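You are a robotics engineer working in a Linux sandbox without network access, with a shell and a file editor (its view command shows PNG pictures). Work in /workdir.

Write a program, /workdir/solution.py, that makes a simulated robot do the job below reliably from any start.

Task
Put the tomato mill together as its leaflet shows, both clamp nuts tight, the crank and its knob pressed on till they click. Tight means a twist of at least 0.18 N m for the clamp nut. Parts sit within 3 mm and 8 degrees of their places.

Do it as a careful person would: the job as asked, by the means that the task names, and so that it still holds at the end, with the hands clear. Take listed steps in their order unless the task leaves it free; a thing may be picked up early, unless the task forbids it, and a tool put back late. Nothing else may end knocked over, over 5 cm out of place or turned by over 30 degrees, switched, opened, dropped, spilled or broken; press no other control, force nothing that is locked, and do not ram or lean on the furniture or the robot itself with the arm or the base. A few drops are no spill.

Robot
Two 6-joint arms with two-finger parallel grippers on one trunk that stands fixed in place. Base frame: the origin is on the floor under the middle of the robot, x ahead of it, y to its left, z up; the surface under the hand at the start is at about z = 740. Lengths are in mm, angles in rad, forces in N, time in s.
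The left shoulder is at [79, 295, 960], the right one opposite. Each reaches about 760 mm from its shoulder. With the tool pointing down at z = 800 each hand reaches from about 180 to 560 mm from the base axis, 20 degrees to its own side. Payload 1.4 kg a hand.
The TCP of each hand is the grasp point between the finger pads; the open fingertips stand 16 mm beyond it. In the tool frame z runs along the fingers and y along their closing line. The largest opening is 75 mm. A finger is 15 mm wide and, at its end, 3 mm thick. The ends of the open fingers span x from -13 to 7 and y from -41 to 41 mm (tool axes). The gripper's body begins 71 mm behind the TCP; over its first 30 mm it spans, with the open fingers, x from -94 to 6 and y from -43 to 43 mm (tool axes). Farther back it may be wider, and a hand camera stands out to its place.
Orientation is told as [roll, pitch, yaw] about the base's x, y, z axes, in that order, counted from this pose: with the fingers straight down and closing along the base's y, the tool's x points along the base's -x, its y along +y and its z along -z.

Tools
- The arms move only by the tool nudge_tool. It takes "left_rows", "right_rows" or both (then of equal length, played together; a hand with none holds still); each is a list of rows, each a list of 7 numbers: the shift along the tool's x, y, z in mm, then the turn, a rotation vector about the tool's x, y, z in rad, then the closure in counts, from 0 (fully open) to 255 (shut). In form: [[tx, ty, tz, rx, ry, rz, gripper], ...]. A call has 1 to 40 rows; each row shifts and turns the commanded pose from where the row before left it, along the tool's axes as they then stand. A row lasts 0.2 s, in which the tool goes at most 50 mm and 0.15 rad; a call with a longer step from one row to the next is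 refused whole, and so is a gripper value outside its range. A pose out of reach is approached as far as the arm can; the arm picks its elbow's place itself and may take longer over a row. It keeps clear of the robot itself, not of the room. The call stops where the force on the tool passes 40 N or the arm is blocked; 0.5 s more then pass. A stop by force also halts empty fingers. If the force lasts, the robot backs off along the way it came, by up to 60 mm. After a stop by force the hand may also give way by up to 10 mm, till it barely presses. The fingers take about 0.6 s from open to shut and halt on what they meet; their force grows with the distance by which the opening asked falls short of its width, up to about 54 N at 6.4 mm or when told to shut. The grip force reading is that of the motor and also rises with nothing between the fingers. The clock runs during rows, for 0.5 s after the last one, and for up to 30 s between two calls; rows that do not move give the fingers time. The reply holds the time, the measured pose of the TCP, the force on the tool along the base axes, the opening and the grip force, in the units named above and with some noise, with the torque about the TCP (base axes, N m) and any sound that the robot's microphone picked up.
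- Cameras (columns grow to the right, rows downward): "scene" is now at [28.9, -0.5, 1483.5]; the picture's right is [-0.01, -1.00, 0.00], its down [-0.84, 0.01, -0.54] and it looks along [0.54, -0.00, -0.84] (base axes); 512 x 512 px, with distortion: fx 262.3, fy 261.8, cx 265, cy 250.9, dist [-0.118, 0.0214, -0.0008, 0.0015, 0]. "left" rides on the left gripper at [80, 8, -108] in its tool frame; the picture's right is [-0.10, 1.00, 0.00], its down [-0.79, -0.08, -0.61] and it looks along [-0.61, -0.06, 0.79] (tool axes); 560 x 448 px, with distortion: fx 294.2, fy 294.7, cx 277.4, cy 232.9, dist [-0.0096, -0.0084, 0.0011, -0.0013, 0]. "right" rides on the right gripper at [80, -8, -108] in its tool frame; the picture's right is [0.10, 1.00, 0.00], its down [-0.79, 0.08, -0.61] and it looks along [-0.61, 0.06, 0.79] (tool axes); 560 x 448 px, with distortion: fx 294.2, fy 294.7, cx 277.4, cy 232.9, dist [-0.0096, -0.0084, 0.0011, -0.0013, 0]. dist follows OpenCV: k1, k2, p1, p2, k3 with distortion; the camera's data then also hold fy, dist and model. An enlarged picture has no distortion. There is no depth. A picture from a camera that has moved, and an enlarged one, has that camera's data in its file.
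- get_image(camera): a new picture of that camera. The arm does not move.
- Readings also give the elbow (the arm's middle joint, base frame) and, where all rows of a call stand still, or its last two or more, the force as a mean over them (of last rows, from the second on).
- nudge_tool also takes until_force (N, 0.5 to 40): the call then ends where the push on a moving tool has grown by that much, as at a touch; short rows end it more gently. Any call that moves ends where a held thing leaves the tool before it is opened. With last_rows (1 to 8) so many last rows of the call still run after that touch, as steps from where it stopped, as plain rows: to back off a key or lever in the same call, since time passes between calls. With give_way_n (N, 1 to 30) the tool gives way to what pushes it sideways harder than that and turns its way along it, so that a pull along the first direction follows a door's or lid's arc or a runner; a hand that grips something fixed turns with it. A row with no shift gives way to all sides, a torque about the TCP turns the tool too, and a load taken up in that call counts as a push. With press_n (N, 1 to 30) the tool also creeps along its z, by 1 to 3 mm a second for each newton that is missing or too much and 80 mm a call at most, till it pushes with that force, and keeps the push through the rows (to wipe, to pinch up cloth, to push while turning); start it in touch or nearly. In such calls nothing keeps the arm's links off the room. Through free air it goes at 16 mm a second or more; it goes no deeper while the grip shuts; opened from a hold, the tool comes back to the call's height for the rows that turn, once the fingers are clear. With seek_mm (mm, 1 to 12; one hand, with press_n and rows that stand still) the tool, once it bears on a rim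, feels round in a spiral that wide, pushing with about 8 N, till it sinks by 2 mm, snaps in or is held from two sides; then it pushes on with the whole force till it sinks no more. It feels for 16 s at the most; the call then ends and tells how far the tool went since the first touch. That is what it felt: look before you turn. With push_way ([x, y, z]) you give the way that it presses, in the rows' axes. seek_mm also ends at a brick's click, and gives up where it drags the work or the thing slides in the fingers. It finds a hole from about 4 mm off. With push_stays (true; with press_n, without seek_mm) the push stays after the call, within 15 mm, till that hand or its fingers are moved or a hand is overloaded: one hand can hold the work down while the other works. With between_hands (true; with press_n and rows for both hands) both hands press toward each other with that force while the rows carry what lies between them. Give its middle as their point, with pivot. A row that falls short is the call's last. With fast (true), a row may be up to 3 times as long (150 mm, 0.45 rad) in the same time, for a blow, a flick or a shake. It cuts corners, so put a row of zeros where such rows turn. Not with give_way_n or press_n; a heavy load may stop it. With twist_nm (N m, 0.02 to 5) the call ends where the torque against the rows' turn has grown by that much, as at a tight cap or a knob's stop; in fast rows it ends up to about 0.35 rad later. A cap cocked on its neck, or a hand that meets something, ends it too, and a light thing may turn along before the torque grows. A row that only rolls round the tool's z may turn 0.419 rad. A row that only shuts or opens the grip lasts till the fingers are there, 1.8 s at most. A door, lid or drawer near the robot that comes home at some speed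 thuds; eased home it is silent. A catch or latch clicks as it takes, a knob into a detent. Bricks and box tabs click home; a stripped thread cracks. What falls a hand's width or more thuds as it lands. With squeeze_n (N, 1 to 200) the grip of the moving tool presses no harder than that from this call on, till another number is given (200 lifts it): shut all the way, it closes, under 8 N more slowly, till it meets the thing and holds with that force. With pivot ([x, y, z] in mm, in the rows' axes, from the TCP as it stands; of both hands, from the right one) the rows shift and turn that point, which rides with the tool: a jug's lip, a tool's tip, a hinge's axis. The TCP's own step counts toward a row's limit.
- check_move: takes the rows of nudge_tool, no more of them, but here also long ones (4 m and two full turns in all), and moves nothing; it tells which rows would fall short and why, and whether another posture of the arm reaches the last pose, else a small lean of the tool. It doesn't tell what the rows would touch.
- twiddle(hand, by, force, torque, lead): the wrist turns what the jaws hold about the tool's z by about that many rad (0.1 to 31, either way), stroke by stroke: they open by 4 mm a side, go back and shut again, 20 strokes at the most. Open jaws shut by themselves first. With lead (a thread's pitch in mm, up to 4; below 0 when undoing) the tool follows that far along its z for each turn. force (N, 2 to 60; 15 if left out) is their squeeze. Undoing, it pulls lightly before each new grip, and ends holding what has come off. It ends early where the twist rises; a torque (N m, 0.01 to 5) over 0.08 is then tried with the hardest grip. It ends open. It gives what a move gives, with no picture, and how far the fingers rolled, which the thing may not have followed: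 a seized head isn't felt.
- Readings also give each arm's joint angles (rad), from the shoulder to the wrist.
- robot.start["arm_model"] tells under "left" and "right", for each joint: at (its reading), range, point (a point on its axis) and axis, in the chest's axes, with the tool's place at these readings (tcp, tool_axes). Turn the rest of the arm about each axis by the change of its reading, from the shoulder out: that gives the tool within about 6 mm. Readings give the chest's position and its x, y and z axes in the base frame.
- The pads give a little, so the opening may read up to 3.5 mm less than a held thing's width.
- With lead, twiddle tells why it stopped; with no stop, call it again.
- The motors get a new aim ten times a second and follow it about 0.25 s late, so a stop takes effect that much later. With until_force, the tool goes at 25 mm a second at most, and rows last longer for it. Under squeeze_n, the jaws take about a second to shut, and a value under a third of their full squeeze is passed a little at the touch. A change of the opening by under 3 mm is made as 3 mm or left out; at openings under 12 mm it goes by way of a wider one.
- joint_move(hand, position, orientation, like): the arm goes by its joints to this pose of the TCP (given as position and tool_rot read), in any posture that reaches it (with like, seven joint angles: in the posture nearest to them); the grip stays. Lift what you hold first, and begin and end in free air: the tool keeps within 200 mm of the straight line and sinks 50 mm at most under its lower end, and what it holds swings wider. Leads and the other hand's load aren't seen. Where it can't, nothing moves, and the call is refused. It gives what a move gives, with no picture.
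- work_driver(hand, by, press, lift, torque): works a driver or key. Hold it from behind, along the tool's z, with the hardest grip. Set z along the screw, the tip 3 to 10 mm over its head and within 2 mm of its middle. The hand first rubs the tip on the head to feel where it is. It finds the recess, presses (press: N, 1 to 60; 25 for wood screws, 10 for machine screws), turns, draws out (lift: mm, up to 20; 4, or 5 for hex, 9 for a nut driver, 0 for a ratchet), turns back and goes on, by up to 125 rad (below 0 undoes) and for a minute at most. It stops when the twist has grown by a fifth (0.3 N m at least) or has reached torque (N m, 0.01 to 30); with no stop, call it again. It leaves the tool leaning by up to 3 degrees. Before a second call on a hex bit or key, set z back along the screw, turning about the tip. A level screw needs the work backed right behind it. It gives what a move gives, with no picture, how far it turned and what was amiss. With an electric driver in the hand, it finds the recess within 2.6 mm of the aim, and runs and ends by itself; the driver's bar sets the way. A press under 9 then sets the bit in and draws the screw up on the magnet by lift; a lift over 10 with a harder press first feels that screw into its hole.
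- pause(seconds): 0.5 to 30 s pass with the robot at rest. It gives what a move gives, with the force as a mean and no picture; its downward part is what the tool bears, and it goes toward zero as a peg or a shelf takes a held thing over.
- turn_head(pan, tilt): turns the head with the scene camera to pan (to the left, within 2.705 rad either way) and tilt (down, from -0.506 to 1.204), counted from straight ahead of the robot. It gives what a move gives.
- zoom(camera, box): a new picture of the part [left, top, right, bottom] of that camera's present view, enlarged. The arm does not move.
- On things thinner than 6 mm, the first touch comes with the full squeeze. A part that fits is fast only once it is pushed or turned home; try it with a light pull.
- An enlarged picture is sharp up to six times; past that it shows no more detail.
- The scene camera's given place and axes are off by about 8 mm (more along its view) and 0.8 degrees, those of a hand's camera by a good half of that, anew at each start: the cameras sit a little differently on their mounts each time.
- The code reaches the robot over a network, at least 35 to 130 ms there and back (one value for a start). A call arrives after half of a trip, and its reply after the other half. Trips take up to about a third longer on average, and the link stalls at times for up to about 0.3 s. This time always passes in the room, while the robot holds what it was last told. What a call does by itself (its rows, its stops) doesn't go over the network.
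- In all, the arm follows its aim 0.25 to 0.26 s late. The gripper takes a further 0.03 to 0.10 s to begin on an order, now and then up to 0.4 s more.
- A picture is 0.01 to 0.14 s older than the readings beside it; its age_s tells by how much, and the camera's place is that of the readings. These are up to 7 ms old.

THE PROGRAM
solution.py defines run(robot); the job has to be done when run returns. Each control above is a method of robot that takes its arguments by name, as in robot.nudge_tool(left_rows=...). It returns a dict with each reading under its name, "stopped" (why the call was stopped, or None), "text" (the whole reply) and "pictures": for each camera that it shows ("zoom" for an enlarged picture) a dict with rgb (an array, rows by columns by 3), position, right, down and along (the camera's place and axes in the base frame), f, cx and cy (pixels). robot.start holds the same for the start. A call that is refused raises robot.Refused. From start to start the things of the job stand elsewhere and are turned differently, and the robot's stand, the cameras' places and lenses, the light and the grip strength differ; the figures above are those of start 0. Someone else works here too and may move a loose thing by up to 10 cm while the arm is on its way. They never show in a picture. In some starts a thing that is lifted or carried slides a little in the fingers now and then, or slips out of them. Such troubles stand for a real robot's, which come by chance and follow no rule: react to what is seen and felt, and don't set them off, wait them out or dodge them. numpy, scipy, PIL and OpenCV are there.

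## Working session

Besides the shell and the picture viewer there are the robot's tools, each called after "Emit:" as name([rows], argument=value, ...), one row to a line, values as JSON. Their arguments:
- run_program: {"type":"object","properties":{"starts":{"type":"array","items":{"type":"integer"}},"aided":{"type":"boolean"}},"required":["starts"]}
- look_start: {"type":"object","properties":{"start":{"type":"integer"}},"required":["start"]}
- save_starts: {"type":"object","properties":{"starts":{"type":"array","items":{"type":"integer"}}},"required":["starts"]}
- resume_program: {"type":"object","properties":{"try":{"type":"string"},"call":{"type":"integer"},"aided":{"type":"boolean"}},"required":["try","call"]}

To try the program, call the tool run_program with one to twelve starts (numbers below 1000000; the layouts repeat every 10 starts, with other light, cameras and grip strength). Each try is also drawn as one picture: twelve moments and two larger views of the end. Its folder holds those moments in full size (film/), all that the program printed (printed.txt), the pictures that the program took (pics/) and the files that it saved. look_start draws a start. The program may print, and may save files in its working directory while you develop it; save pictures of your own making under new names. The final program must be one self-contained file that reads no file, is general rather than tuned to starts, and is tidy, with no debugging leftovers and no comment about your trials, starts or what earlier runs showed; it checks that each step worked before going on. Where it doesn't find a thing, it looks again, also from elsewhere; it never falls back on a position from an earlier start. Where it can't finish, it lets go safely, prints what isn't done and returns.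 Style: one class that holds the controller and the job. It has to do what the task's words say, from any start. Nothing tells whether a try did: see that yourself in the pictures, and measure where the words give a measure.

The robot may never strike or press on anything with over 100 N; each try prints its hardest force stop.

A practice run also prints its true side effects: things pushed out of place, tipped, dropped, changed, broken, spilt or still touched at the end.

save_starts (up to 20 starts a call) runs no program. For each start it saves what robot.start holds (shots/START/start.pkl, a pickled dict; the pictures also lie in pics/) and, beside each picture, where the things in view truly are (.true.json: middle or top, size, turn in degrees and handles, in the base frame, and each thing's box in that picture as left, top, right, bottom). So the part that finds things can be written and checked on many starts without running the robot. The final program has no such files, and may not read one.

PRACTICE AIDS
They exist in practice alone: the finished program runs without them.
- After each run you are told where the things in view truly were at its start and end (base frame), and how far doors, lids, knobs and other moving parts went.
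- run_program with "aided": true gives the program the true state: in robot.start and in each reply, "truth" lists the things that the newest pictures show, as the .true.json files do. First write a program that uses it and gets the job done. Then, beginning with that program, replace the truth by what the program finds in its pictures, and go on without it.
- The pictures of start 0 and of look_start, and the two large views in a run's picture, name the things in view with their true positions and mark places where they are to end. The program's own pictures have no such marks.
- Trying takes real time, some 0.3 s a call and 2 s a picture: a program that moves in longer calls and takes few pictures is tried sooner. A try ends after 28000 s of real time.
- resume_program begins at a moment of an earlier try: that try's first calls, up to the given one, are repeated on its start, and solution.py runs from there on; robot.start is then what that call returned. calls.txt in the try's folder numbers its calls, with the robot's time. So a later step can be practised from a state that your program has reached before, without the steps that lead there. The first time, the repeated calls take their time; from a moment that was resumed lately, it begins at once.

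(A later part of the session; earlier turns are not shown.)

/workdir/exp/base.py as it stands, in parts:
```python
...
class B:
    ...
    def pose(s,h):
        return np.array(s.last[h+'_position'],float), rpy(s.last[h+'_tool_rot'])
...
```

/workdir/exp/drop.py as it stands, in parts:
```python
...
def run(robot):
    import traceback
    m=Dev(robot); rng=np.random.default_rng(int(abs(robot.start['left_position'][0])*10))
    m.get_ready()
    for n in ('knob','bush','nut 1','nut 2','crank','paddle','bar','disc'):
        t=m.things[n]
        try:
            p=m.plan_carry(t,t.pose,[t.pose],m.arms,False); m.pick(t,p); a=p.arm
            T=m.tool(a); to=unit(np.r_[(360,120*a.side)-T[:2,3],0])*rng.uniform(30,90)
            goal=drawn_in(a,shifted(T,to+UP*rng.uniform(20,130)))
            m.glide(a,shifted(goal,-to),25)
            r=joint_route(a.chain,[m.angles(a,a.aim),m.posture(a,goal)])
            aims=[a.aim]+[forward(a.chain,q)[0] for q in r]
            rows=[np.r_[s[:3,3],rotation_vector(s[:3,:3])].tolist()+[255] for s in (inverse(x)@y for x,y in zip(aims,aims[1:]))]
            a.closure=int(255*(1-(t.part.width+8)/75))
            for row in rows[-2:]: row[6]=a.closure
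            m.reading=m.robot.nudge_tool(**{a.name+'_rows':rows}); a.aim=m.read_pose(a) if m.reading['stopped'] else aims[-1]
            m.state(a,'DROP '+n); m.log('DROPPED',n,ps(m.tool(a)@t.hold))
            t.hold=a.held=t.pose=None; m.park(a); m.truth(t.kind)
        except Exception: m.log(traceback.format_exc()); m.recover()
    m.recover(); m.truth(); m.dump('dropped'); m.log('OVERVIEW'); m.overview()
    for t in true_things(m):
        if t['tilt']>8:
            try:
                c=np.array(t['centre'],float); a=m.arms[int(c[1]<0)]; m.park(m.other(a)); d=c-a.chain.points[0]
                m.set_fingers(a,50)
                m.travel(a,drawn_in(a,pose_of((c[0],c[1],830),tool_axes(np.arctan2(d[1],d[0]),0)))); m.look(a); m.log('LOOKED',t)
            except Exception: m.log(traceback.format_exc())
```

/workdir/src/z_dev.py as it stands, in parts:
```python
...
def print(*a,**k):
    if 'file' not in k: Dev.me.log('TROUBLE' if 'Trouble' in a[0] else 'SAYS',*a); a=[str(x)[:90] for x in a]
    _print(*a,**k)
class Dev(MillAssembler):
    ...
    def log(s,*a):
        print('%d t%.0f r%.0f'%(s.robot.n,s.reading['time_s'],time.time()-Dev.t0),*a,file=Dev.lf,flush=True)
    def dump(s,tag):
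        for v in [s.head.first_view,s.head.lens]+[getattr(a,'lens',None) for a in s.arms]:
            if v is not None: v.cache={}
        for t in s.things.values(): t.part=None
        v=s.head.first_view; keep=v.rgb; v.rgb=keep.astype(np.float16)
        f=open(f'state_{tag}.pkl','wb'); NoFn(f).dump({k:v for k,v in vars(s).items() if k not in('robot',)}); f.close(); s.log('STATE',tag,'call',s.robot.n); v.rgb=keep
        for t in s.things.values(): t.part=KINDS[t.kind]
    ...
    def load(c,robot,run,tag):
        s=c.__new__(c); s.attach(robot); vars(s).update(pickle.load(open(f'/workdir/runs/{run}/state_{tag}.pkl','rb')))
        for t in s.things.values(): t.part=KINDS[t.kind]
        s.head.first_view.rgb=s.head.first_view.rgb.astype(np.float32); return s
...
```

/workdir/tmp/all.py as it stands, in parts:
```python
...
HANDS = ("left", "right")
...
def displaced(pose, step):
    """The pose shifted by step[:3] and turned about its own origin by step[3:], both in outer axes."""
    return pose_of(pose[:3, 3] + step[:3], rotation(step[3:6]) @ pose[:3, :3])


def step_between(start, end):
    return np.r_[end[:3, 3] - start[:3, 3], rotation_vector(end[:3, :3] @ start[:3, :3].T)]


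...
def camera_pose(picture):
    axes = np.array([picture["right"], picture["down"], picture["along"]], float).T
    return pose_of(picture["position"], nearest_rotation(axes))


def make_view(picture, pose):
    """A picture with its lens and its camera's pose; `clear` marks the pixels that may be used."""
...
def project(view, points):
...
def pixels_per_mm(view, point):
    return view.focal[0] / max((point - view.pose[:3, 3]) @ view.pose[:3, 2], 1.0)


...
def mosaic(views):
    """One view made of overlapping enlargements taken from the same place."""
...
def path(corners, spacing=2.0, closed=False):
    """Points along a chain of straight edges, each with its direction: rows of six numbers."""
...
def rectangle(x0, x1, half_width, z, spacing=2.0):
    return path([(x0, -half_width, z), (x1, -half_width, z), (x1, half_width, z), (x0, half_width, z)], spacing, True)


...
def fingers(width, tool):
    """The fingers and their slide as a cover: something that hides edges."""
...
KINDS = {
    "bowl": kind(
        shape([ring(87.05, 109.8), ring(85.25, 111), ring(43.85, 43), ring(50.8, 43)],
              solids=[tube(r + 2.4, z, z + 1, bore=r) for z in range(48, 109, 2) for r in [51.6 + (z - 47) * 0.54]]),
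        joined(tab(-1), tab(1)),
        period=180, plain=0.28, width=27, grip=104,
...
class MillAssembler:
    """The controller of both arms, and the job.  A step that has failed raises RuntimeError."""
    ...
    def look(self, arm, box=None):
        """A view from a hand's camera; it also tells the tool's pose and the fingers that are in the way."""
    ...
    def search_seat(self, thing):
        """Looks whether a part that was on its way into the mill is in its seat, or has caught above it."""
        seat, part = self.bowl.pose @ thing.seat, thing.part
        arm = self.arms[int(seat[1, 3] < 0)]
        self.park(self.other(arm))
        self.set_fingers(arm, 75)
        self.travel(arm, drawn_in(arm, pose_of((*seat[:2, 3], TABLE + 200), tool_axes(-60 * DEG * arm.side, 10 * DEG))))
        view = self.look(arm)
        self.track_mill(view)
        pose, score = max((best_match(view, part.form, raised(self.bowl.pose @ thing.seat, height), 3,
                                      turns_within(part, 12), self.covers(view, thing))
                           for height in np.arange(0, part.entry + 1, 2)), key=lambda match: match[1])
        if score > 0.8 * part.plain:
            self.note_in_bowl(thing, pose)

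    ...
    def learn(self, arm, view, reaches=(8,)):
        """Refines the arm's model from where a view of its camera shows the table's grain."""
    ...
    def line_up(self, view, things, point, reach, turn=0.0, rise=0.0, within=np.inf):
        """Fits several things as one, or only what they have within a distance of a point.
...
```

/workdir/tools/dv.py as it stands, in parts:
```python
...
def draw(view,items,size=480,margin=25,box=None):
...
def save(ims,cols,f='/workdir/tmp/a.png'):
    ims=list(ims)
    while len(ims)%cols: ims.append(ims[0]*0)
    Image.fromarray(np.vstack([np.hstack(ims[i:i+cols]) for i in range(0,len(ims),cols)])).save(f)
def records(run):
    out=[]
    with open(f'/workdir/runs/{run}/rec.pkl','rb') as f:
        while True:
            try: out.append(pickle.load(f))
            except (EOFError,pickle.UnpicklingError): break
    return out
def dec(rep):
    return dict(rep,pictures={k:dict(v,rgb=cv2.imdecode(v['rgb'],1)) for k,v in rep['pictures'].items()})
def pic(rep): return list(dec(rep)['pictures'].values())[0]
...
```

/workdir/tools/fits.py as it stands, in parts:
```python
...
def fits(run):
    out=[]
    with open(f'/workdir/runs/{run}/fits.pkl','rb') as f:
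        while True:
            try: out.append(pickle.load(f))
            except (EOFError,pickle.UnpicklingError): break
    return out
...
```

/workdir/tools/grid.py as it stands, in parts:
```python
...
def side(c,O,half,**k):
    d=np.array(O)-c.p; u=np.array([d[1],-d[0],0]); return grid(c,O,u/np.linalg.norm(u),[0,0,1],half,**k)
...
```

```bash
cd /workdir && grep -h -A12 Traceback runs/028_start5*/log.txt | grep -B1 "Error" | cut -c1-200; grep -h LOOKED runs/028*/log.txt | cut -c1-400; grep -h -B12 Traceback runs/028_start51/log.txt | cut -c1-200 | tail -8; grep "TRUTH" runs/027_start40/log.txt | tail -1 | cut -c1-600
```

```text
  File "solution.py", line 1283, in grip
    raise RuntimeError(f"the {thing.kind} isn't where it was")
RuntimeError: the knob isn't where it was
--
  File "solution.py", line 925, in posture
    raise RuntimeError(f"the {arm.name} hand can't reach {tool[:3, 3].round()}")
RuntimeError: the right hand can't reach [ 601. -280.  961.]
--
  File "solution.py", line 925, in posture
    raise RuntimeError(f"the {arm.name} hand can't reach {tool[:3, 3].round()}")
RuntimeError: the left hand can't reach [536. 201. 893.]
158 t261 r415 LOOKED {'name': 'bearing bush', 'centre': [409.0, -227.0, 748.0], 'size': [24.0, 23.0, 17.0], 'yaw': -155.0, 'tilt': 180, 'foot_top_z': [740.0, 757.0]}
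167 t279 r466 LOOKED {'name': 'bearing bush', 'centre': [399.0, 222.0, 751.0], 'size': [24.0, 23.0, 17.0], 'yaw': 131.0, 'tilt': 90, 'foot_top_z': [735.0, 768.0]}
36 t90 r181   mv15 r [251.7 -449.1 998.6] y-29.6 l0.2 lag [-1.7 -0.9 1.4 -0.0 0.2 -0.4] F [1.8 -1.0 1.2] M [-0.03 0.03 0.00] Fm [] w 74.9 
42 t90 r222 SURVEY bowl [562.9 -78.8 740.0] y1.2 l0.0; disc [348.4 -143.2 740.0] y0.0 l0.0; paddle [532.8 -252.8 740.0] y84.3 l0.0; bar [562.3 -350.8 752.0] y6.6 l0.0; bush [402.3 -19.5 740.0] y0.0 l0
42 t90 r222 PICK knob left [357.5 101.1 740.0] y0.0 l0.0 tool [357.5 101.1 777.0] y-30.0 l0.0 goal [357.5 101.1 740.0] y0.0 l0.0 cost 0.0
43 t110 r235   grip l [249.7 449.9 1001.9] y29.7 l0.1 lag [-0.6 -0.1 -0.0 0.3 -0.1 0.1] F [0.3 0.6 -0.1] M [-0.01 -0.01 0.00] Fm [0.2 0.0 -0.3] w 49.9 
44 t114 r240   mv17 l [358.9 101.8 837.4] y-29.8 l0.2 lag [-1.3 -0.6 -1.4 0.2 -0.1 -0.2] F [1.1 0.6 0.2] M [0.01 0.03 -0.03] Fm [] w 49.9 
45 t114 r241   learn (43, 0.08, '[0.65 0.62 -0.25 -0.01 0.04 0.10]')
45 t114 r241   fit knob [370.4 104.1 740.0] y0.0 l0.0 share 0.05 n98
45 t114 r241 Traceback (most recent call last):
368 t519 r1284 TRUTH bowl [440 6] y-178 t0 z[740 870]; disc [389 4] y117 t0 z[783 806]; paddle [389 4] y-178 t0 z[786 883]; bar [389 5] y92 t0 z[853 858]; bush [389 4] y-143 t0 z[850 867]; nut [392 -92] y116 t0 z[864 879]; nut [387 102] y-163 t0 z[864 879]; crank [337 276] y81 t90 z[738 760]; knob [387 245] y-6 t0 z[740 780];
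```

```bash
cd /workdir && cat > tmp/v1.py <<'E'
import sys; sys.path.insert(0,'tools')
from dv import *
def over(run,last):
    R=records(run); return mosaic([make_view(p,camera_pose(p)) for p in [pic(R[c][2]) for c in range(last-5,last+1)]])
ims=[]
for run,c,P in (('028_start50',158,(409,-227,748)),('028_start52',167,(399,222,751)),('027_start40',None,(337,276,749))):
    R=records(run); z=[i for i,r in enumerate(R) if r[0]=='zoom' and r[1]['camera']=='scene'][-1]
    v=over(run,z); u=project(v,np.array(P,float)); print(pixels_per_mm(v,np.array(P)))
    ims.append(draw(v,[],400,box=[*(u-70),*(u+70)]))
    if c: ims.append(cv2.resize(pic(R[c][2])['rgb'][:300,130:430],(400,400)))
R=records('028_start53'); z=[i for i,r in enumerate(R) if r[0]=='zoom' and r[1]['camera']=='scene'][-1]; v=over('028_start53',z); u=project(v,np.array((461,-211,742.)))
ims.append(draw(v,[],400,box=[*(u-170),*(u+170)]))
save(ims,3)
E
python3 tmp/v1.py
```

```text
1.2512784987802348
1.3085142947500807
1.32496105063309
```

View /workdir/tmp/a.png

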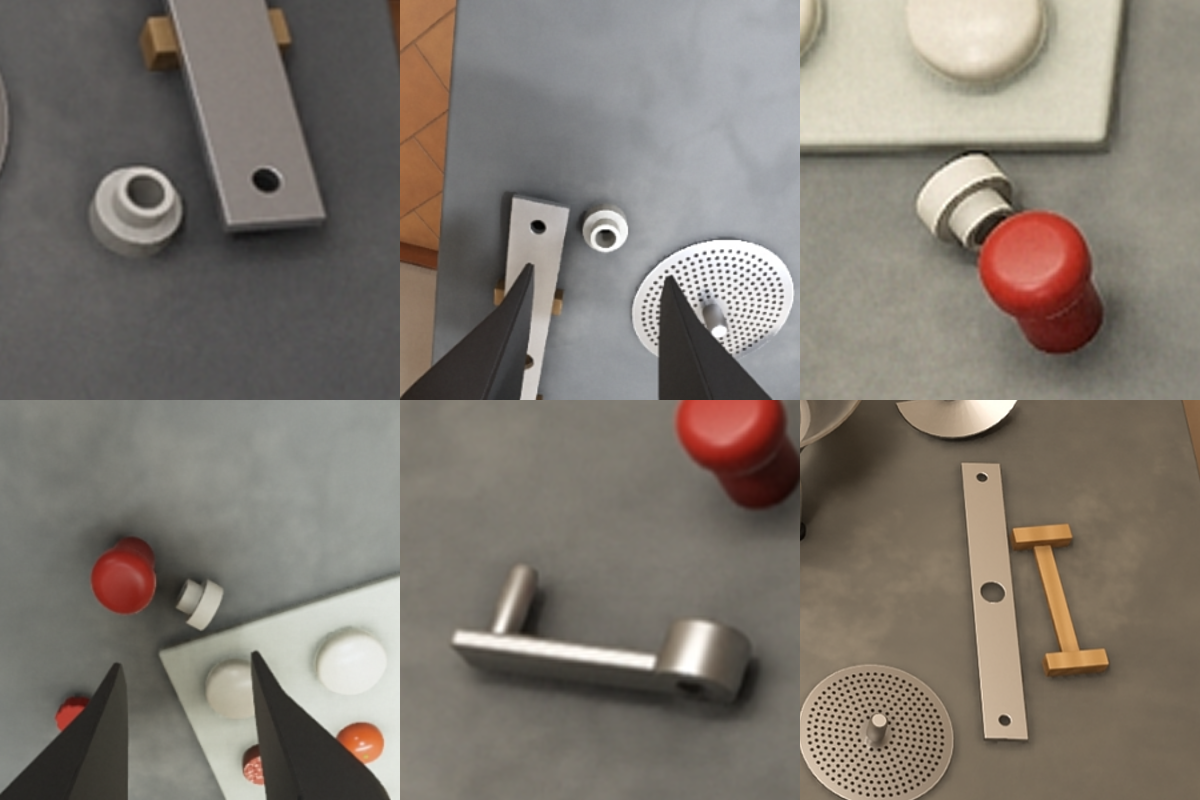

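```bash
cd /workdir
for s in 47; do grep -n "AIM\|SUNK\|STIR" runs/027_start$s/log.txt | awk '$1+0>0' | sed -n '/nut/,$p' | cut -d: -f2 | cut -c1-110 | head -12; done;  grep "AIM\|SUNK\|STIR\|hold ch" runs/027_start46/log.txt | awk '$1>150 && $1<266' | cut -c1-110; python3 tools/fits.py 027_start47 244-290 s=400 c=3 crop=0
```

```text
257 t393 r778   SUNK nut 1 height 10.8 miss [-1.0 0.2 -10.8 -0.1 1.0 -0.0]
261 t406 r807   STIR 3 False height 11.3
263 t407 r810   AIM change [-0.72 -0.67] height 16.7
273 t415 r825   SUNK nut 1 height 11.0 miss [0.1 -1.1 -11.0 -0.0 0.3 -0.1]
277 t428 r856   STIR 3 False height 11.2
279 t429 r859   AIM change [-0.11 1.25] height 18.3
292 t439 r876   SUNK nut 1 height 10.9 miss [-1.0 -1.0 -10.9 -0.6 0.8 -0.1]
296 t452 r906   STIR 3 True height 5.3
297 t453 r907   SUNK nut 1 height 5.4 miss [-0.3 -1.4 -5.4 -0.4 0.4 0.2]
337 t504 r975   AIM change [0.70 0.93] height 17.5
347 t512 r990   SUNK nut 2 height 5.6 miss [-0.6 0.5 -5.6 0.1 0.3 0.1]
368 t541 r1034   AIM change [1.23 2.41] height 15.4
166 t295 r634   hold change [0.17 0.14 -2.92 0.16 -0.49 0.01]
169 t298 r639   AIM change [-0.54 0.68] height 39.5
181 t307 r653   SUNK bar height 16.0 miss [-0.8 -0.2 -16.0 -0.2 0.1 0.2]
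185 t320 r683   STIR 3 False height 16.8
187 t321 r686   AIM change [0.30 0.07] height 22.9
192 t324 r692   SUNK bar height 16.3 miss [-0.2 -0.5 -16.3 -0.1 -0.2 0.1]
196 t337 r720   STIR 3 False height 17.1
198 t338 r723   AIM change [0.09 0.02] height 23.3
209 t347 r739   SUNK bar height 15.8 miss [0.4 -0.8 -15.8 -0.4 0.7 -0.1]
213 t360 r767   STIR 3 False height 16.8
215 t361 r770   AIM change [0.02 -0.07] height 22.9
219 t364 r776   SUNK bar height 16.3 miss [0.0 -0.6 -16.3 -0.3 0.4 -0.0]
223 t377 r803   STIR 3 False height 17.1
225 t378 r806   AIM change [-0.16 0.06] height 25.4
229 t381 r812   SUNK bar height 16.5 miss [0.3 -0.7 -16.5 -0.0 -0.1 0.0]
233 t394 r838   STIR 3 False height 16.9
235 t395 r841   AIM change [0.09 -0.15] height 25.5
240 t398 r850   hold change [-1.21 -0.03 0.48 -0.11 -0.37 0.20]
243 t400 r855   AIM change [1.50 -0.98] height 34.7
259 t413 r875   SUNK bar height 0.1 miss [0.5 0.4 -0.1 0.0 -0.0 -0.2]
```

View /workdir/tmp/a.png

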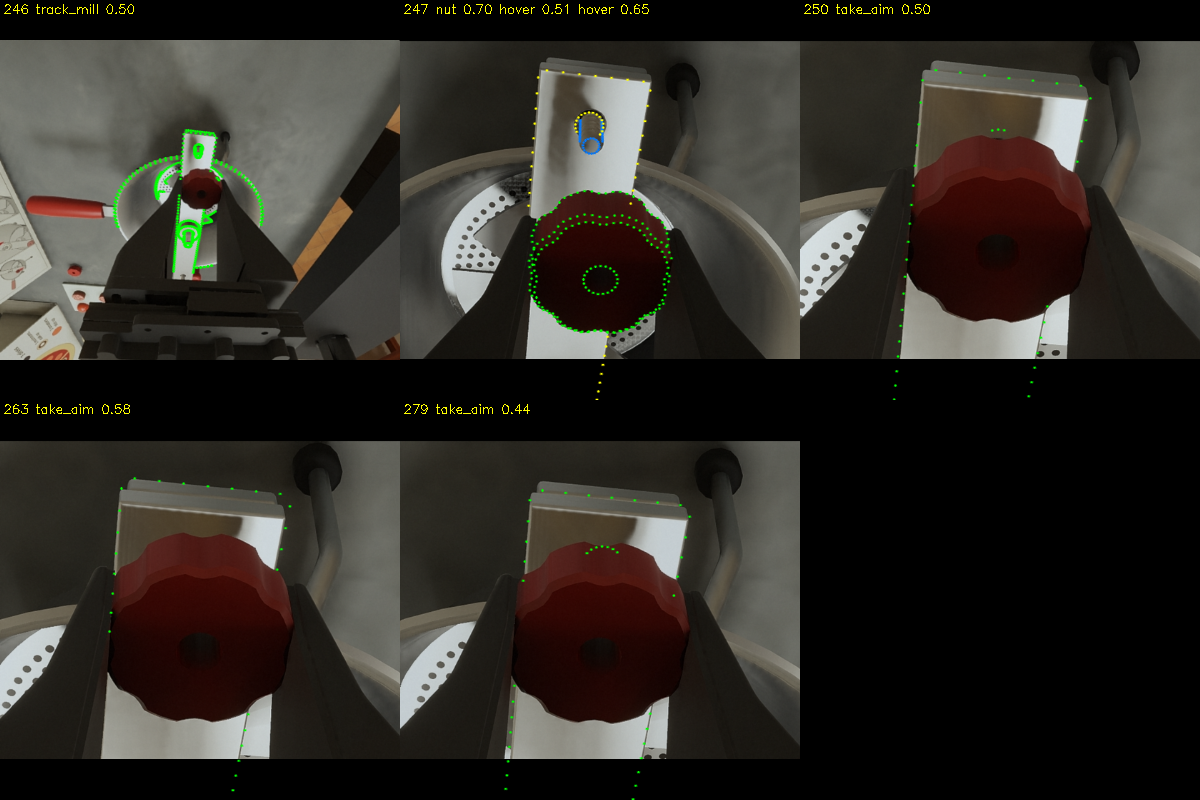

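```bash
cd /workdir && cat > tmp/aim.py <<'E'
import sys; sys.path.insert(0,'tools')
from dv import *
from fits import fits
import os
if not os.path.exists('tmp/aims.pkl'):
    D=[]
    for s in range(40,50):
        run=f'027_start{s}'; R=records(run); F=fits(run); held=None; first=False
        for f in F:
            if f['by']=='check_hold': held=f['name']; first=True; hp=f['tool']@f['pose']
            if f['name']=='take_aim':
                r=R[f['call']]; cam=r[1]['camera']; w=next(R[c][2][cam+'_gripper_width'] for c in range(f['call'],0,-1) if cam+'_gripper_width' in R[c][2])
                D.append(dict(f,run=run,pic=r[2],held=held,first=first,w=w)); first=False
    pickle.dump((D,dec(R[0][2])),open('tmp/aims.pkl','wb'))
D,st=pickle.load(open('tmp/aims.pkl','rb'))
m=MillAssembler(SimpleNamespace(start=st))
def setup(d):
    v=make_view(pic(d['pic']),d['cam']); v.fingers=[fingers(d['w'],d['tool'])]; v.tool=d['tool']
    for n,p in d['things'].items(): m.things[n].pose=p
    t=min((t for t in m.things.values() if t.kind==d['held'] and t.pose is not None),key=lambda t:np.linalg.norm((t.pose-d['tool'])[:3,3]))
    return v,t
if __name__=='__main__':
    bar=KINDS['bar'].form; e0=list(bar.edges); e1=e0+[rectangle(-110,110,14,0,4.0)]
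    for k in ('nut','bush'):
      for d in D:
        if d['held']==k and d['first']:
            v,t=setup(d); P=t.pose[:3,3]; o=[]
            for e,th in ((e0,['bar']),(e1,['bar']),(e1,['bar','bowl'])):
                bar.edges=e; f=m.line_up(v,[m.things[n] for n in th],P,4); o.append('%5.1f %5.1f (%.2f n%3d)'%(*f.change[:2,3],f.share,f.count))
            print(k,d['run'][-2:],d['call'],' | '.join(o))
    for k in ('disc','paddle','bar','crank','knob'):
        print(k,end=' ')
        for d in D:
            if d['held']==k and d['first']:
                v,t=setup(d); f=m.line_up(v,[m.things[t.part.guide]],t.pose[:3,3],4); print('%s:%.1f,%.1f(%.2f)'%(d['run'][-2:],*f.change[:2,3],f.share),end=' ')
        print()
E
python3 tmp/aim.py
```

```text
nut 40 271   0.0   0.1 (0.59 n 32) |   0.1   0.2 (0.68 n 51) |   0.1   0.2 (0.55 n 94)
nut 40 304   0.3  -0.1 (0.78 n 30) |   0.3  -0.4 (0.77 n 49) |   0.3   0.1 (0.65 n 77)
nut 41 294   0.5   0.5 (0.89 n 17) |   0.5  -1.2 (0.77 n 36) |   0.6  -0.1 (0.69 n 71)
nut 41 341   0.5   0.4 (0.69 n 38) |   0.5   0.3 (0.73 n 61) |   0.7   0.4 (0.45 n121)
nut 42 296   1.0  -0.4 (0.72 n 32) |   0.9  -0.4 (0.71 n 53) |   0.9   0.3 (0.57 n 98)
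nut 42 330  -0.1   0.4 (0.78 n 33) |  -0.0   0.5 (0.76 n 51) |   1.6   1.0 (0.47 n103)
nut 43 276  -1.1  -1.3 (0.76 n 18) |   0.9  -0.5 (0.86 n 35) |   0.8   0.2 (0.71 n 55)
nut 43 308  -0.3  -0.4 (0.73 n 29) |  -0.3  -0.4 (0.75 n 36) |  -0.2  -0.4 (0.56 n 71)
nut 44 305  -1.6  -0.5 (0.90 n 20) |  -0.0  -1.7 (0.73 n 39) |   1.0  -2.5 (0.44 n 75)
nut 44 340   0.6  -0.2 (0.62 n 32) |   0.6  -0.2 (0.68 n 52) |   0.6  -0.2 (0.58 n 83)
nut 45 243  -0.6   2.0 (0.63 n 27) |  -0.7   1.7 (0.63 n 46) |  -0.6   1.6 (0.71 n 83)
nut 45 280   0.1   0.3 (0.59 n 41) |   0.2   0.3 (0.59 n 63) |   0.3   0.3 (0.56 n113)
nut 46 326   0.5  -1.0 (0.66 n 29) |   0.5  -0.9 (0.68 n 48) |   0.6  -0.9 (0.65 n 70)
nut 46 374   0.1  -0.6 (0.68 n 25) |   0.1  -0.5 (0.72 n 43) |   0.1  -1.7 (0.53 n 76)
nut 47 250  -0.1  -3.6 (0.55 n 34) |  -0.3   0.4 (0.51 n 55) |  -0.3   0.3 (0.59 n 79)
nut 47 337   0.7   0.9 (0.68 n 30) |   0.7   1.0 (0.66 n 49) |   0.8   0.3 (0.45 n 91)
nut 48 522   1.0   1.8 (0.62 n 28) |   1.1   0.7 (0.67 n 48) |   1.2  -0.9 (0.61 n 98)
nut 48 559   0.9  -0.2 (0.79 n 26) |   0.8  -0.2 (0.79 n 46) |   0.7  -0.1 (0.66 n 74)
nut 49 269  -2.0   0.2 (0.86 n 21) |  -2.0  -0.2 (0.78 n 39) |  -2.0   0.6 (0.65 n 62)
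nut 49 331   0.6   0.1 (0.55 n 27) |   0.7  -0.7 (0.52 n 46) |   0.8  -0.7 (0.41 n 84)
bush 40 219  -0.4  -0.3 (0.59 n 69) |  -0.4  -0.3 (0.63 n 88) |  -0.3  -0.3 (0.68 n114)
bush 41 236  -0.6   0.5 (0.68 n 81) |  -0.5   0.5 (0.65 n101) |  -0.5   0.5 (0.59 n126)
bush 42 259  -0.2   0.2 (0.62 n 71) |  -0.1   0.2 (0.64 n 91) |  -0.2   0.1 (0.64 n115)
bush 43 236   0.9   0.0 (0.66 n 70) |   0.9   0.0 (0.68 n 89) |   0.8   1.2 (0.58 n118)
bush 44 208   1.0  -1.0 (0.39 n 71) |   0.9  -0.9 (0.48 n 90) |   0.8  -0.9 (0.52 n115)
bush 44 266   0.9   1.4 (0.65 n 76) |   0.9   1.4 (0.68 n 97) |   0.9   0.2 (0.68 n121)
bush 45 190   0.3   0.4 (0.66 n 72) |   0.4   0.4 (0.60 n 92) |   0.5   0.3 (0.55 n121)
bush 46 280   0.0  -0.0 (0.76 n 72) |   0.1  -0.0 (0.66 n 91) |   0.1   0.0 (0.71 n115)
bush 47 201  -0.0   0.9 (0.58 n 54) |  -0.0   0.9 (0.63 n 70) |   0.0   0.9 (0.56 n104)
bush 48 228   0.2   1.2 (0.66 n 70) |   0.3   1.2 (0.70 n 88) |   0.3   0.7 (0.57 n112)
bush 48 273  -0.1  -0.1 (0.66 n 78) |  -0.0  -0.1 (0.70 n 98) |  -0.0  -0.1 (0.71 n125)
bush 48 350   1.3   1.4 (0.68 n 73) |   1.3   1.4 (0.70 n 94) |   1.3   1.3 (0.71 n116)
bush 48 400   0.9   1.3 (0.65 n 78) |   1.0   1.4 (0.68 n 99) |   1.0   1.0 (0.66 n123)
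bush 48 485   0.3   0.9 (0.62 n 72) |   0.4   1.0 (0.68 n 92) |   0.4   0.6 (0.60 n114)
bush 49 214   1.0   1.4 (0.66 n 53) |   0.9   1.4 (0.66 n 70) |   0.9   1.4 (0.66 n 70)
disc 40:2.2,-1.3(0.36) 41:1.8,0.4(0.48) 42:-0.1,-0.5(0.38) 43:1.5,-0.9(0.44) 44:1.2,1.4(0.40) 45:-0.4,-0.3(0.50) 46:0.9,1.2(0.40) 47:1.9,1.2(0.41) 48:1.6,0.6(0.47) 49:1.0,1.2(0.48) 
paddle 40:1.0,-2.0(0.42) 41:-0.6,0.8(0.58) 42:0.2,-0.5(0.45) 43:1.3,-1.6(0.54) 44:0.4,-0.3(0.55) 45:0.3,-0.8(0.54) 46:-0.6,1.4(0.47) 47:-0.3,1.0(0.52) 48:0.9,-2.9(0.39) 49:0.7,-1.0(0.59) 
bar 40:-0.4,-1.5(0.62) 41:-0.3,-0.7(0.53) 42:0.4,-0.9(0.48) 43:0.7,-1.4(0.62) 44:-0.2,-1.6(0.55) 45:0.5,-1.4(0.64) 46:-0.5,0.7(0.50) 46:1.5,-1.0(0.49) 47:0.7,-3.1(0.63) 48:0.3,-0.6(0.50) 49:-0.3,0.8(0.61) 
crank 41:1.2,0.5(0.72) 43:0.2,0.4(0.71) 44:0.7,1.2(0.66) 45:0.2,0.2(0.60) 46:1.0,0.5(0.62) 47:1.2,2.4(0.80) 48:0.3,-0.2(0.81) 
knob 41:-0.1,0.6(0.71) 43:1.0,1.3(0.71) 44:0.6,-0.2(0.53) 45:0.2,-0.3(0.62) 46:-2.3,3.0(0.25) 47:-0.1,-0.2(0.45) 48:-0.2,0.1(0.59) 
```

```bash
cd /workdir && cat > tmp/lh.py <<'E'
import sys; sys.path.insert(0,'tools')
from dv import *
from fits import fits
import copy
def load(run,tag):
    m=MillAssembler.__new__(MillAssembler); vars(m).update(pickle.load(open(f'runs/{run}/state_{tag}.pkl','rb')))
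    for t in m.things.values(): t.part=KINDS[t.kind]
    m.head.first_view.rgb=m.head.first_view.rgb.astype(np.float32); return m
def view_at(m,R,c):
    r=R[c]; arm=m.arms[HANDS.index(r[1]['camera'])]; m.reading=next(R[k][2] for k in range(c,0,-1) if R[k][0]=='nudge_tool'); m.picture=lambda *a:pic(r[2]); return arm,m.look(arm)
if __name__=='__main__':
  for s in sys.argv[1:]:
    run=f'027_start{s}'; R=records(run); F=fits(run)
    for i,f in enumerate(F):
        if f['by']=='check_hold' and f['name'] in ('disc','paddle','bar') and F[i-1]['name']=='track_mill':
            a=next(g for g in F[i:] if g['name']=='take_aim'); o=[]; P=[]
            for g in (F[i-1],a):
                m=load(run,f['name']); arm,v=view_at(m,R,g['call']); t0=v.tool
                if m.learn(arm,v):
                    x=m.sightings[-1]; d=step_between(t0,displaced(v.tool,x.play)); P.append(d); o.append('n%d %s'%(len(x.pixels),(d*[1,1,1,57,57,57]).round(1)))
            print(s,f['name'][:4],'z%.1f'%(F[i-1]['pose'][2,3]-740),*o,'grain change',(P[0]-P[1])[:2].round(1) if len(P)==2 else None,flush=True)
E
python3 tmp/lh.py 40 44 46 > tmp/o1 & python3 tmp/lh.py 43 47 48 > tmp/o2; wait; cat tmp/o1 tmp/o2
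```

```text
40 disc z-0.1 n16 [ 0.4 -0.2  0.1 -0.  -0.   0. ] n18 [-0.1 -0.3 -0.  -0.   0.   0.1] grain change [0.6 0.1]
40 padd z1.0 grain change None
40 bar z-0.0 n35 [ 1.4 -0.7 -0.5 -0.1 -0.1 -0.2] n43 [ 1.2 -0.4  0.1 -0.  -0.1 -0.1] grain change [ 0.2 -0.2]
44 disc z0.8 grain change None
44 padd z0.3 n33 [ 0.5 -0.7 -0.2 -0.  -0.1 -0.2] grain change None
44 bar z0.9 n14 [ 0.5 -0.7 -0.  -0.1 -0.1 -0.2] grain change None
46 disc z1.7 grain change None
46 padd z1.7 n31 [ 0.3 -0.1 -0.5 -0.2 -0.   0.1] n26 [ 0.8 -1.  -0.8 -0.3 -0.1 -0.1] grain change [-0.4  1. ]
46 bar z1.6 n28 [ 0.6 -0.5 -0.4 -0.2 -0.2 -0. ] n38 [ 0.8 -0.8 -0.2 -0.2 -0.2 -0.2] grain change [-0.2  0.3]
46 bar z1.0 n29 [ 1.2 -1.4 -0.1 -0.1 -0.1 -0.1] n35 [ 0.1  0.4 -0.9 -0.2  0.1  0.2] grain change [ 1.1 -1.8]
43 disc z0.6 n22 [ 0.5  0.3 -0.5 -0.   0.1  0.2] grain change None
43 padd z0.4 grain change None
43 bar z1.1 n29 [-0.  -0.5 -0.2 -0.1  0.  -0.3] n27 [-0.1  0.4 -0.  -0.   0.2 -0. ] grain change [ 0.1 -0.9]
47 disc z1.1 n16 [ 1.  -0.1 -0.2 -0.1 -0.1 -0.1] grain change None
47 padd z0.2 grain change None
47 bar z1.3 n41 [ 0.7 -0.6 -1.  -0.1  0.1 -0.3] n21 [ 0.2  0.7 -0.4  0.   0.1 -0.1] grain change [ 0.5 -1.3]
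48 disc z1.3 grain change None
48 padd z0.6 grain change None
48 bar z1.1 n35 [ 1.4 -1.5 -0.4 -0.1 -0.  -0.2] n35 [ 1.4 -1.  -1.3 -0.1  0.1 -0.1] grain change [ 0.  -0.6]
```

```bash
cd /workdir && cat > tmp/bias.py <<'E'
import sys,glob,re,numpy as np
D={}
for d in sorted(sum((glob.glob(f'/workdir/runs/{a}*') for a in sys.argv[1:]),[])):
    for l in open(d+'/log.txt'):
        w=l.split()
        if len(w)<4: continue
        if w[3].startswith('mv'): yaw=float(re.search(r' y(\S+)',l).group(1))*np.pi/180; lag=float(re.search(r'lag \[(.*?)\]',l).group(1).split()[2]); side=w[4]
        if w[3]=='hold': hl=lag
        if w[3]=='SUNK':
            m=np.array(re.search(r'miss \[(.*)\]',l).group(1).split(),float); last=(w[4],[m[0]*np.cos(yaw)+m[1]*np.sin(yaw),(-m[0]*np.sin(yaw)+m[1]*np.cos(yaw))*(1 if side=='l' else -1),-m[2],hl])
        if w[3]=='IN': D.setdefault(last[0],[]).append(last[1])
for k,v in D.items(): print(k,len(v),np.mean(v,0).round(1),np.std(v,0).round(1))
E
python3 tmp/bias.py 027
```

```text
disc 10 [ 0.3 -0.1 -0.1 -0.9] [0.8 0.2 0.4 0.8]
paddle 10 [-0.8 -0.1 -0.7  2.8] [0.6 0.5 0.7 2.5]
bar 10 [-0.3 -0.1 -0.9  4. ] [0.6 0.7 0.5 3.6]
bush 10 [0.1 0.  1.5 2. ] [0.9 0.5 1.  3.1]
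nut 20 [-0.2 -0.1  5.8  0.9] [0.8 0.6 0.8 2.1]
crank 7 [ 0.  -0.1  1.4  2.1] [0.5 0.4 0.6 2.7]
knob 7 [0.1 0.2 1.1 2.4] [0.5 0.5 0.6 2.3]
```

```bash
cd /workdir && cat > tools/h <<'E'
#!/usr/bin/env python3
import sys,glob,re
for d in sorted(glob.glob(f'/workdir/runs/{sys.argv[1]}*')):
    o=[]
    for l in open(d+'/log.txt'):
        w=l.split()
        if len(w)>4 and w[3]=='fit': last=w[4][:2]+w[-2][1:]
        if len(w)>4 and w[3]=='hold':
            v=[float(x) for x in re.search(r'\[(.*)\]',l).group(1).split()]; o.append('%s(%.0f,%.0f|%.0f,%.0f)'%(last,v[0],v[2],v[4],v[5]))
    print(d[-2:],' '.join(o).replace('-0','0'))
E
chmod +x tools/h; tools/h 027
```

```text
40 nu.84(0,0|0,2) bu.74(-1,0|0,0) di.78(1,-1|0,0) pa.63(-1,-1|-2,0) ba.66(-1,1|-1,0) bu.73(2,-1|0,0) nu.76(-1,0|1,-2) nu.69(0,-1|0,0)
41 di.82(0,-1|0,0) kn.83(0,0|0,0) bu.83(2,-2|1,0) di.84(1,-1|0,0) pa.63(1,-2|0,0) ba.61(2,-2|0,0) bu.75(-1,-1|0,0) nu.83(1,-1|0,0) nu.66(1,0|0,0) nu.79(0,-3|-1,0) nu.76(0,0|0,0) cr.59(-1,0|0,0) kn.79(1,0|0,0)
42 nu.79(0,0|0,0) bu.83(2,-1|0,0) di.81(0,-1|0,0) pa.67(0,-2|0,0) ba.63(0,1|0,0) bu.76(-1,0|0,0) nu.70(0,0|1,-1) nu.75(0,-1|0,-1) cr.80(0,-1|0,0) cr.33(0,0|0,0) cr.33(0,0|0,0)
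43 di.80(0,0|0,0) bu.84(0,0|0,0) nu.83(4,-1|0,0) di.76(1,-1|0,0) pa.57(1,-2|0,0) ba.66(0,0|-1,0) bu.61(0,0|1,0) nu.77(0,-1|0,0) nu.77(2,-2|1,-1) cr.35(0,0|0,0) cr.43(6,-3|0,0) kn.91(0,0|0,0)
44 nu.84(0,0|0,0) bu.81(1,-1|0,0) di.77(0,0|0,0) pa.58(0,-2|0,0) ba.68(0,-1|0,0) bu.81(0,-1|0,0) bu.85(0,0|0,0) nu.76(2,0|0,0) nu.73(0,0|0,-1) cr.82(3,-2|0,1) kn.90(0,0|0,0)
45 nu.82(0,-2|0,4) di.86(0,-1|0,0) pa.56(0,-2|-1,0) ba.66(-1,1|-1,0) bu.78(0,0|0,0) nu.67(0,0|0,3) nu.73(0,0|0,-1) cr.77(2,1|0,0) kn.89(0,1|-1,0)
46 kn.84(0,-1|0,0) bu.85(2,-1|1,0) di.75(0,-1|0,0) pa.63(0,-3|-1,0) ba.61(0,-3|0,0) ba.64(-1,0|0,0) bu.70(-1,0|0,0) nu.72(-3,0|0,1) nu.80(0,0|1,0) nu.68(1,0|0,-1) cr.29(0,0|0,0) cr.58(-1,0|0,-1) kn.75(1,0|0,0)
47 di.87(1,-2|0,0) di.87(0,-1|0,0) pa.65(0,-2|0,0) ba.74(-1,0|0,0) bu.72(-2,-1|0,0) nu.81(0,-2|0,0) nu.70(0,0|0,1) nu.78(0,-1|-1,1) nu.77(0,0|0,2) cr.60(0,0|0,0) kn.85(0,-1|0,0)
48 nu.83(2,-1|1,1) bu.92(2,-1|1,0) nu.86(0,-1|0,0) di.79(0,0|0,0) pa.60(0,-3|-1,-1) ba.66(-1,0|-1,0) bu.77(1,-2|0,0) bu.78(0,0|0,0) bu.87(0,0|0,0) bu.79(1,-2|0,0) bu.79(0,0|0,0) bu.88(0,0|0,0) bu.79(-1,0|0,0) nu.79(1,-1|0,1) nu.76(0,0|0,0) cr.66(0,-1|-1,-1) kn.79(-1,0|0,0)
49 di.83(0,-1|0,0) di.89(1,0|0,0) pa.74(0,-1|-1,0) ba.68(-1,3|-1,0) bu.75(-2,-1|0,0) nu.76(0,-1|0,1) nu.73(0,-1|0,-1) nu.72(2,-4|0,0) nu.60(0,0|0,0) cr.22(0,0|0,0) cr.23(0,0|0,0)
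```

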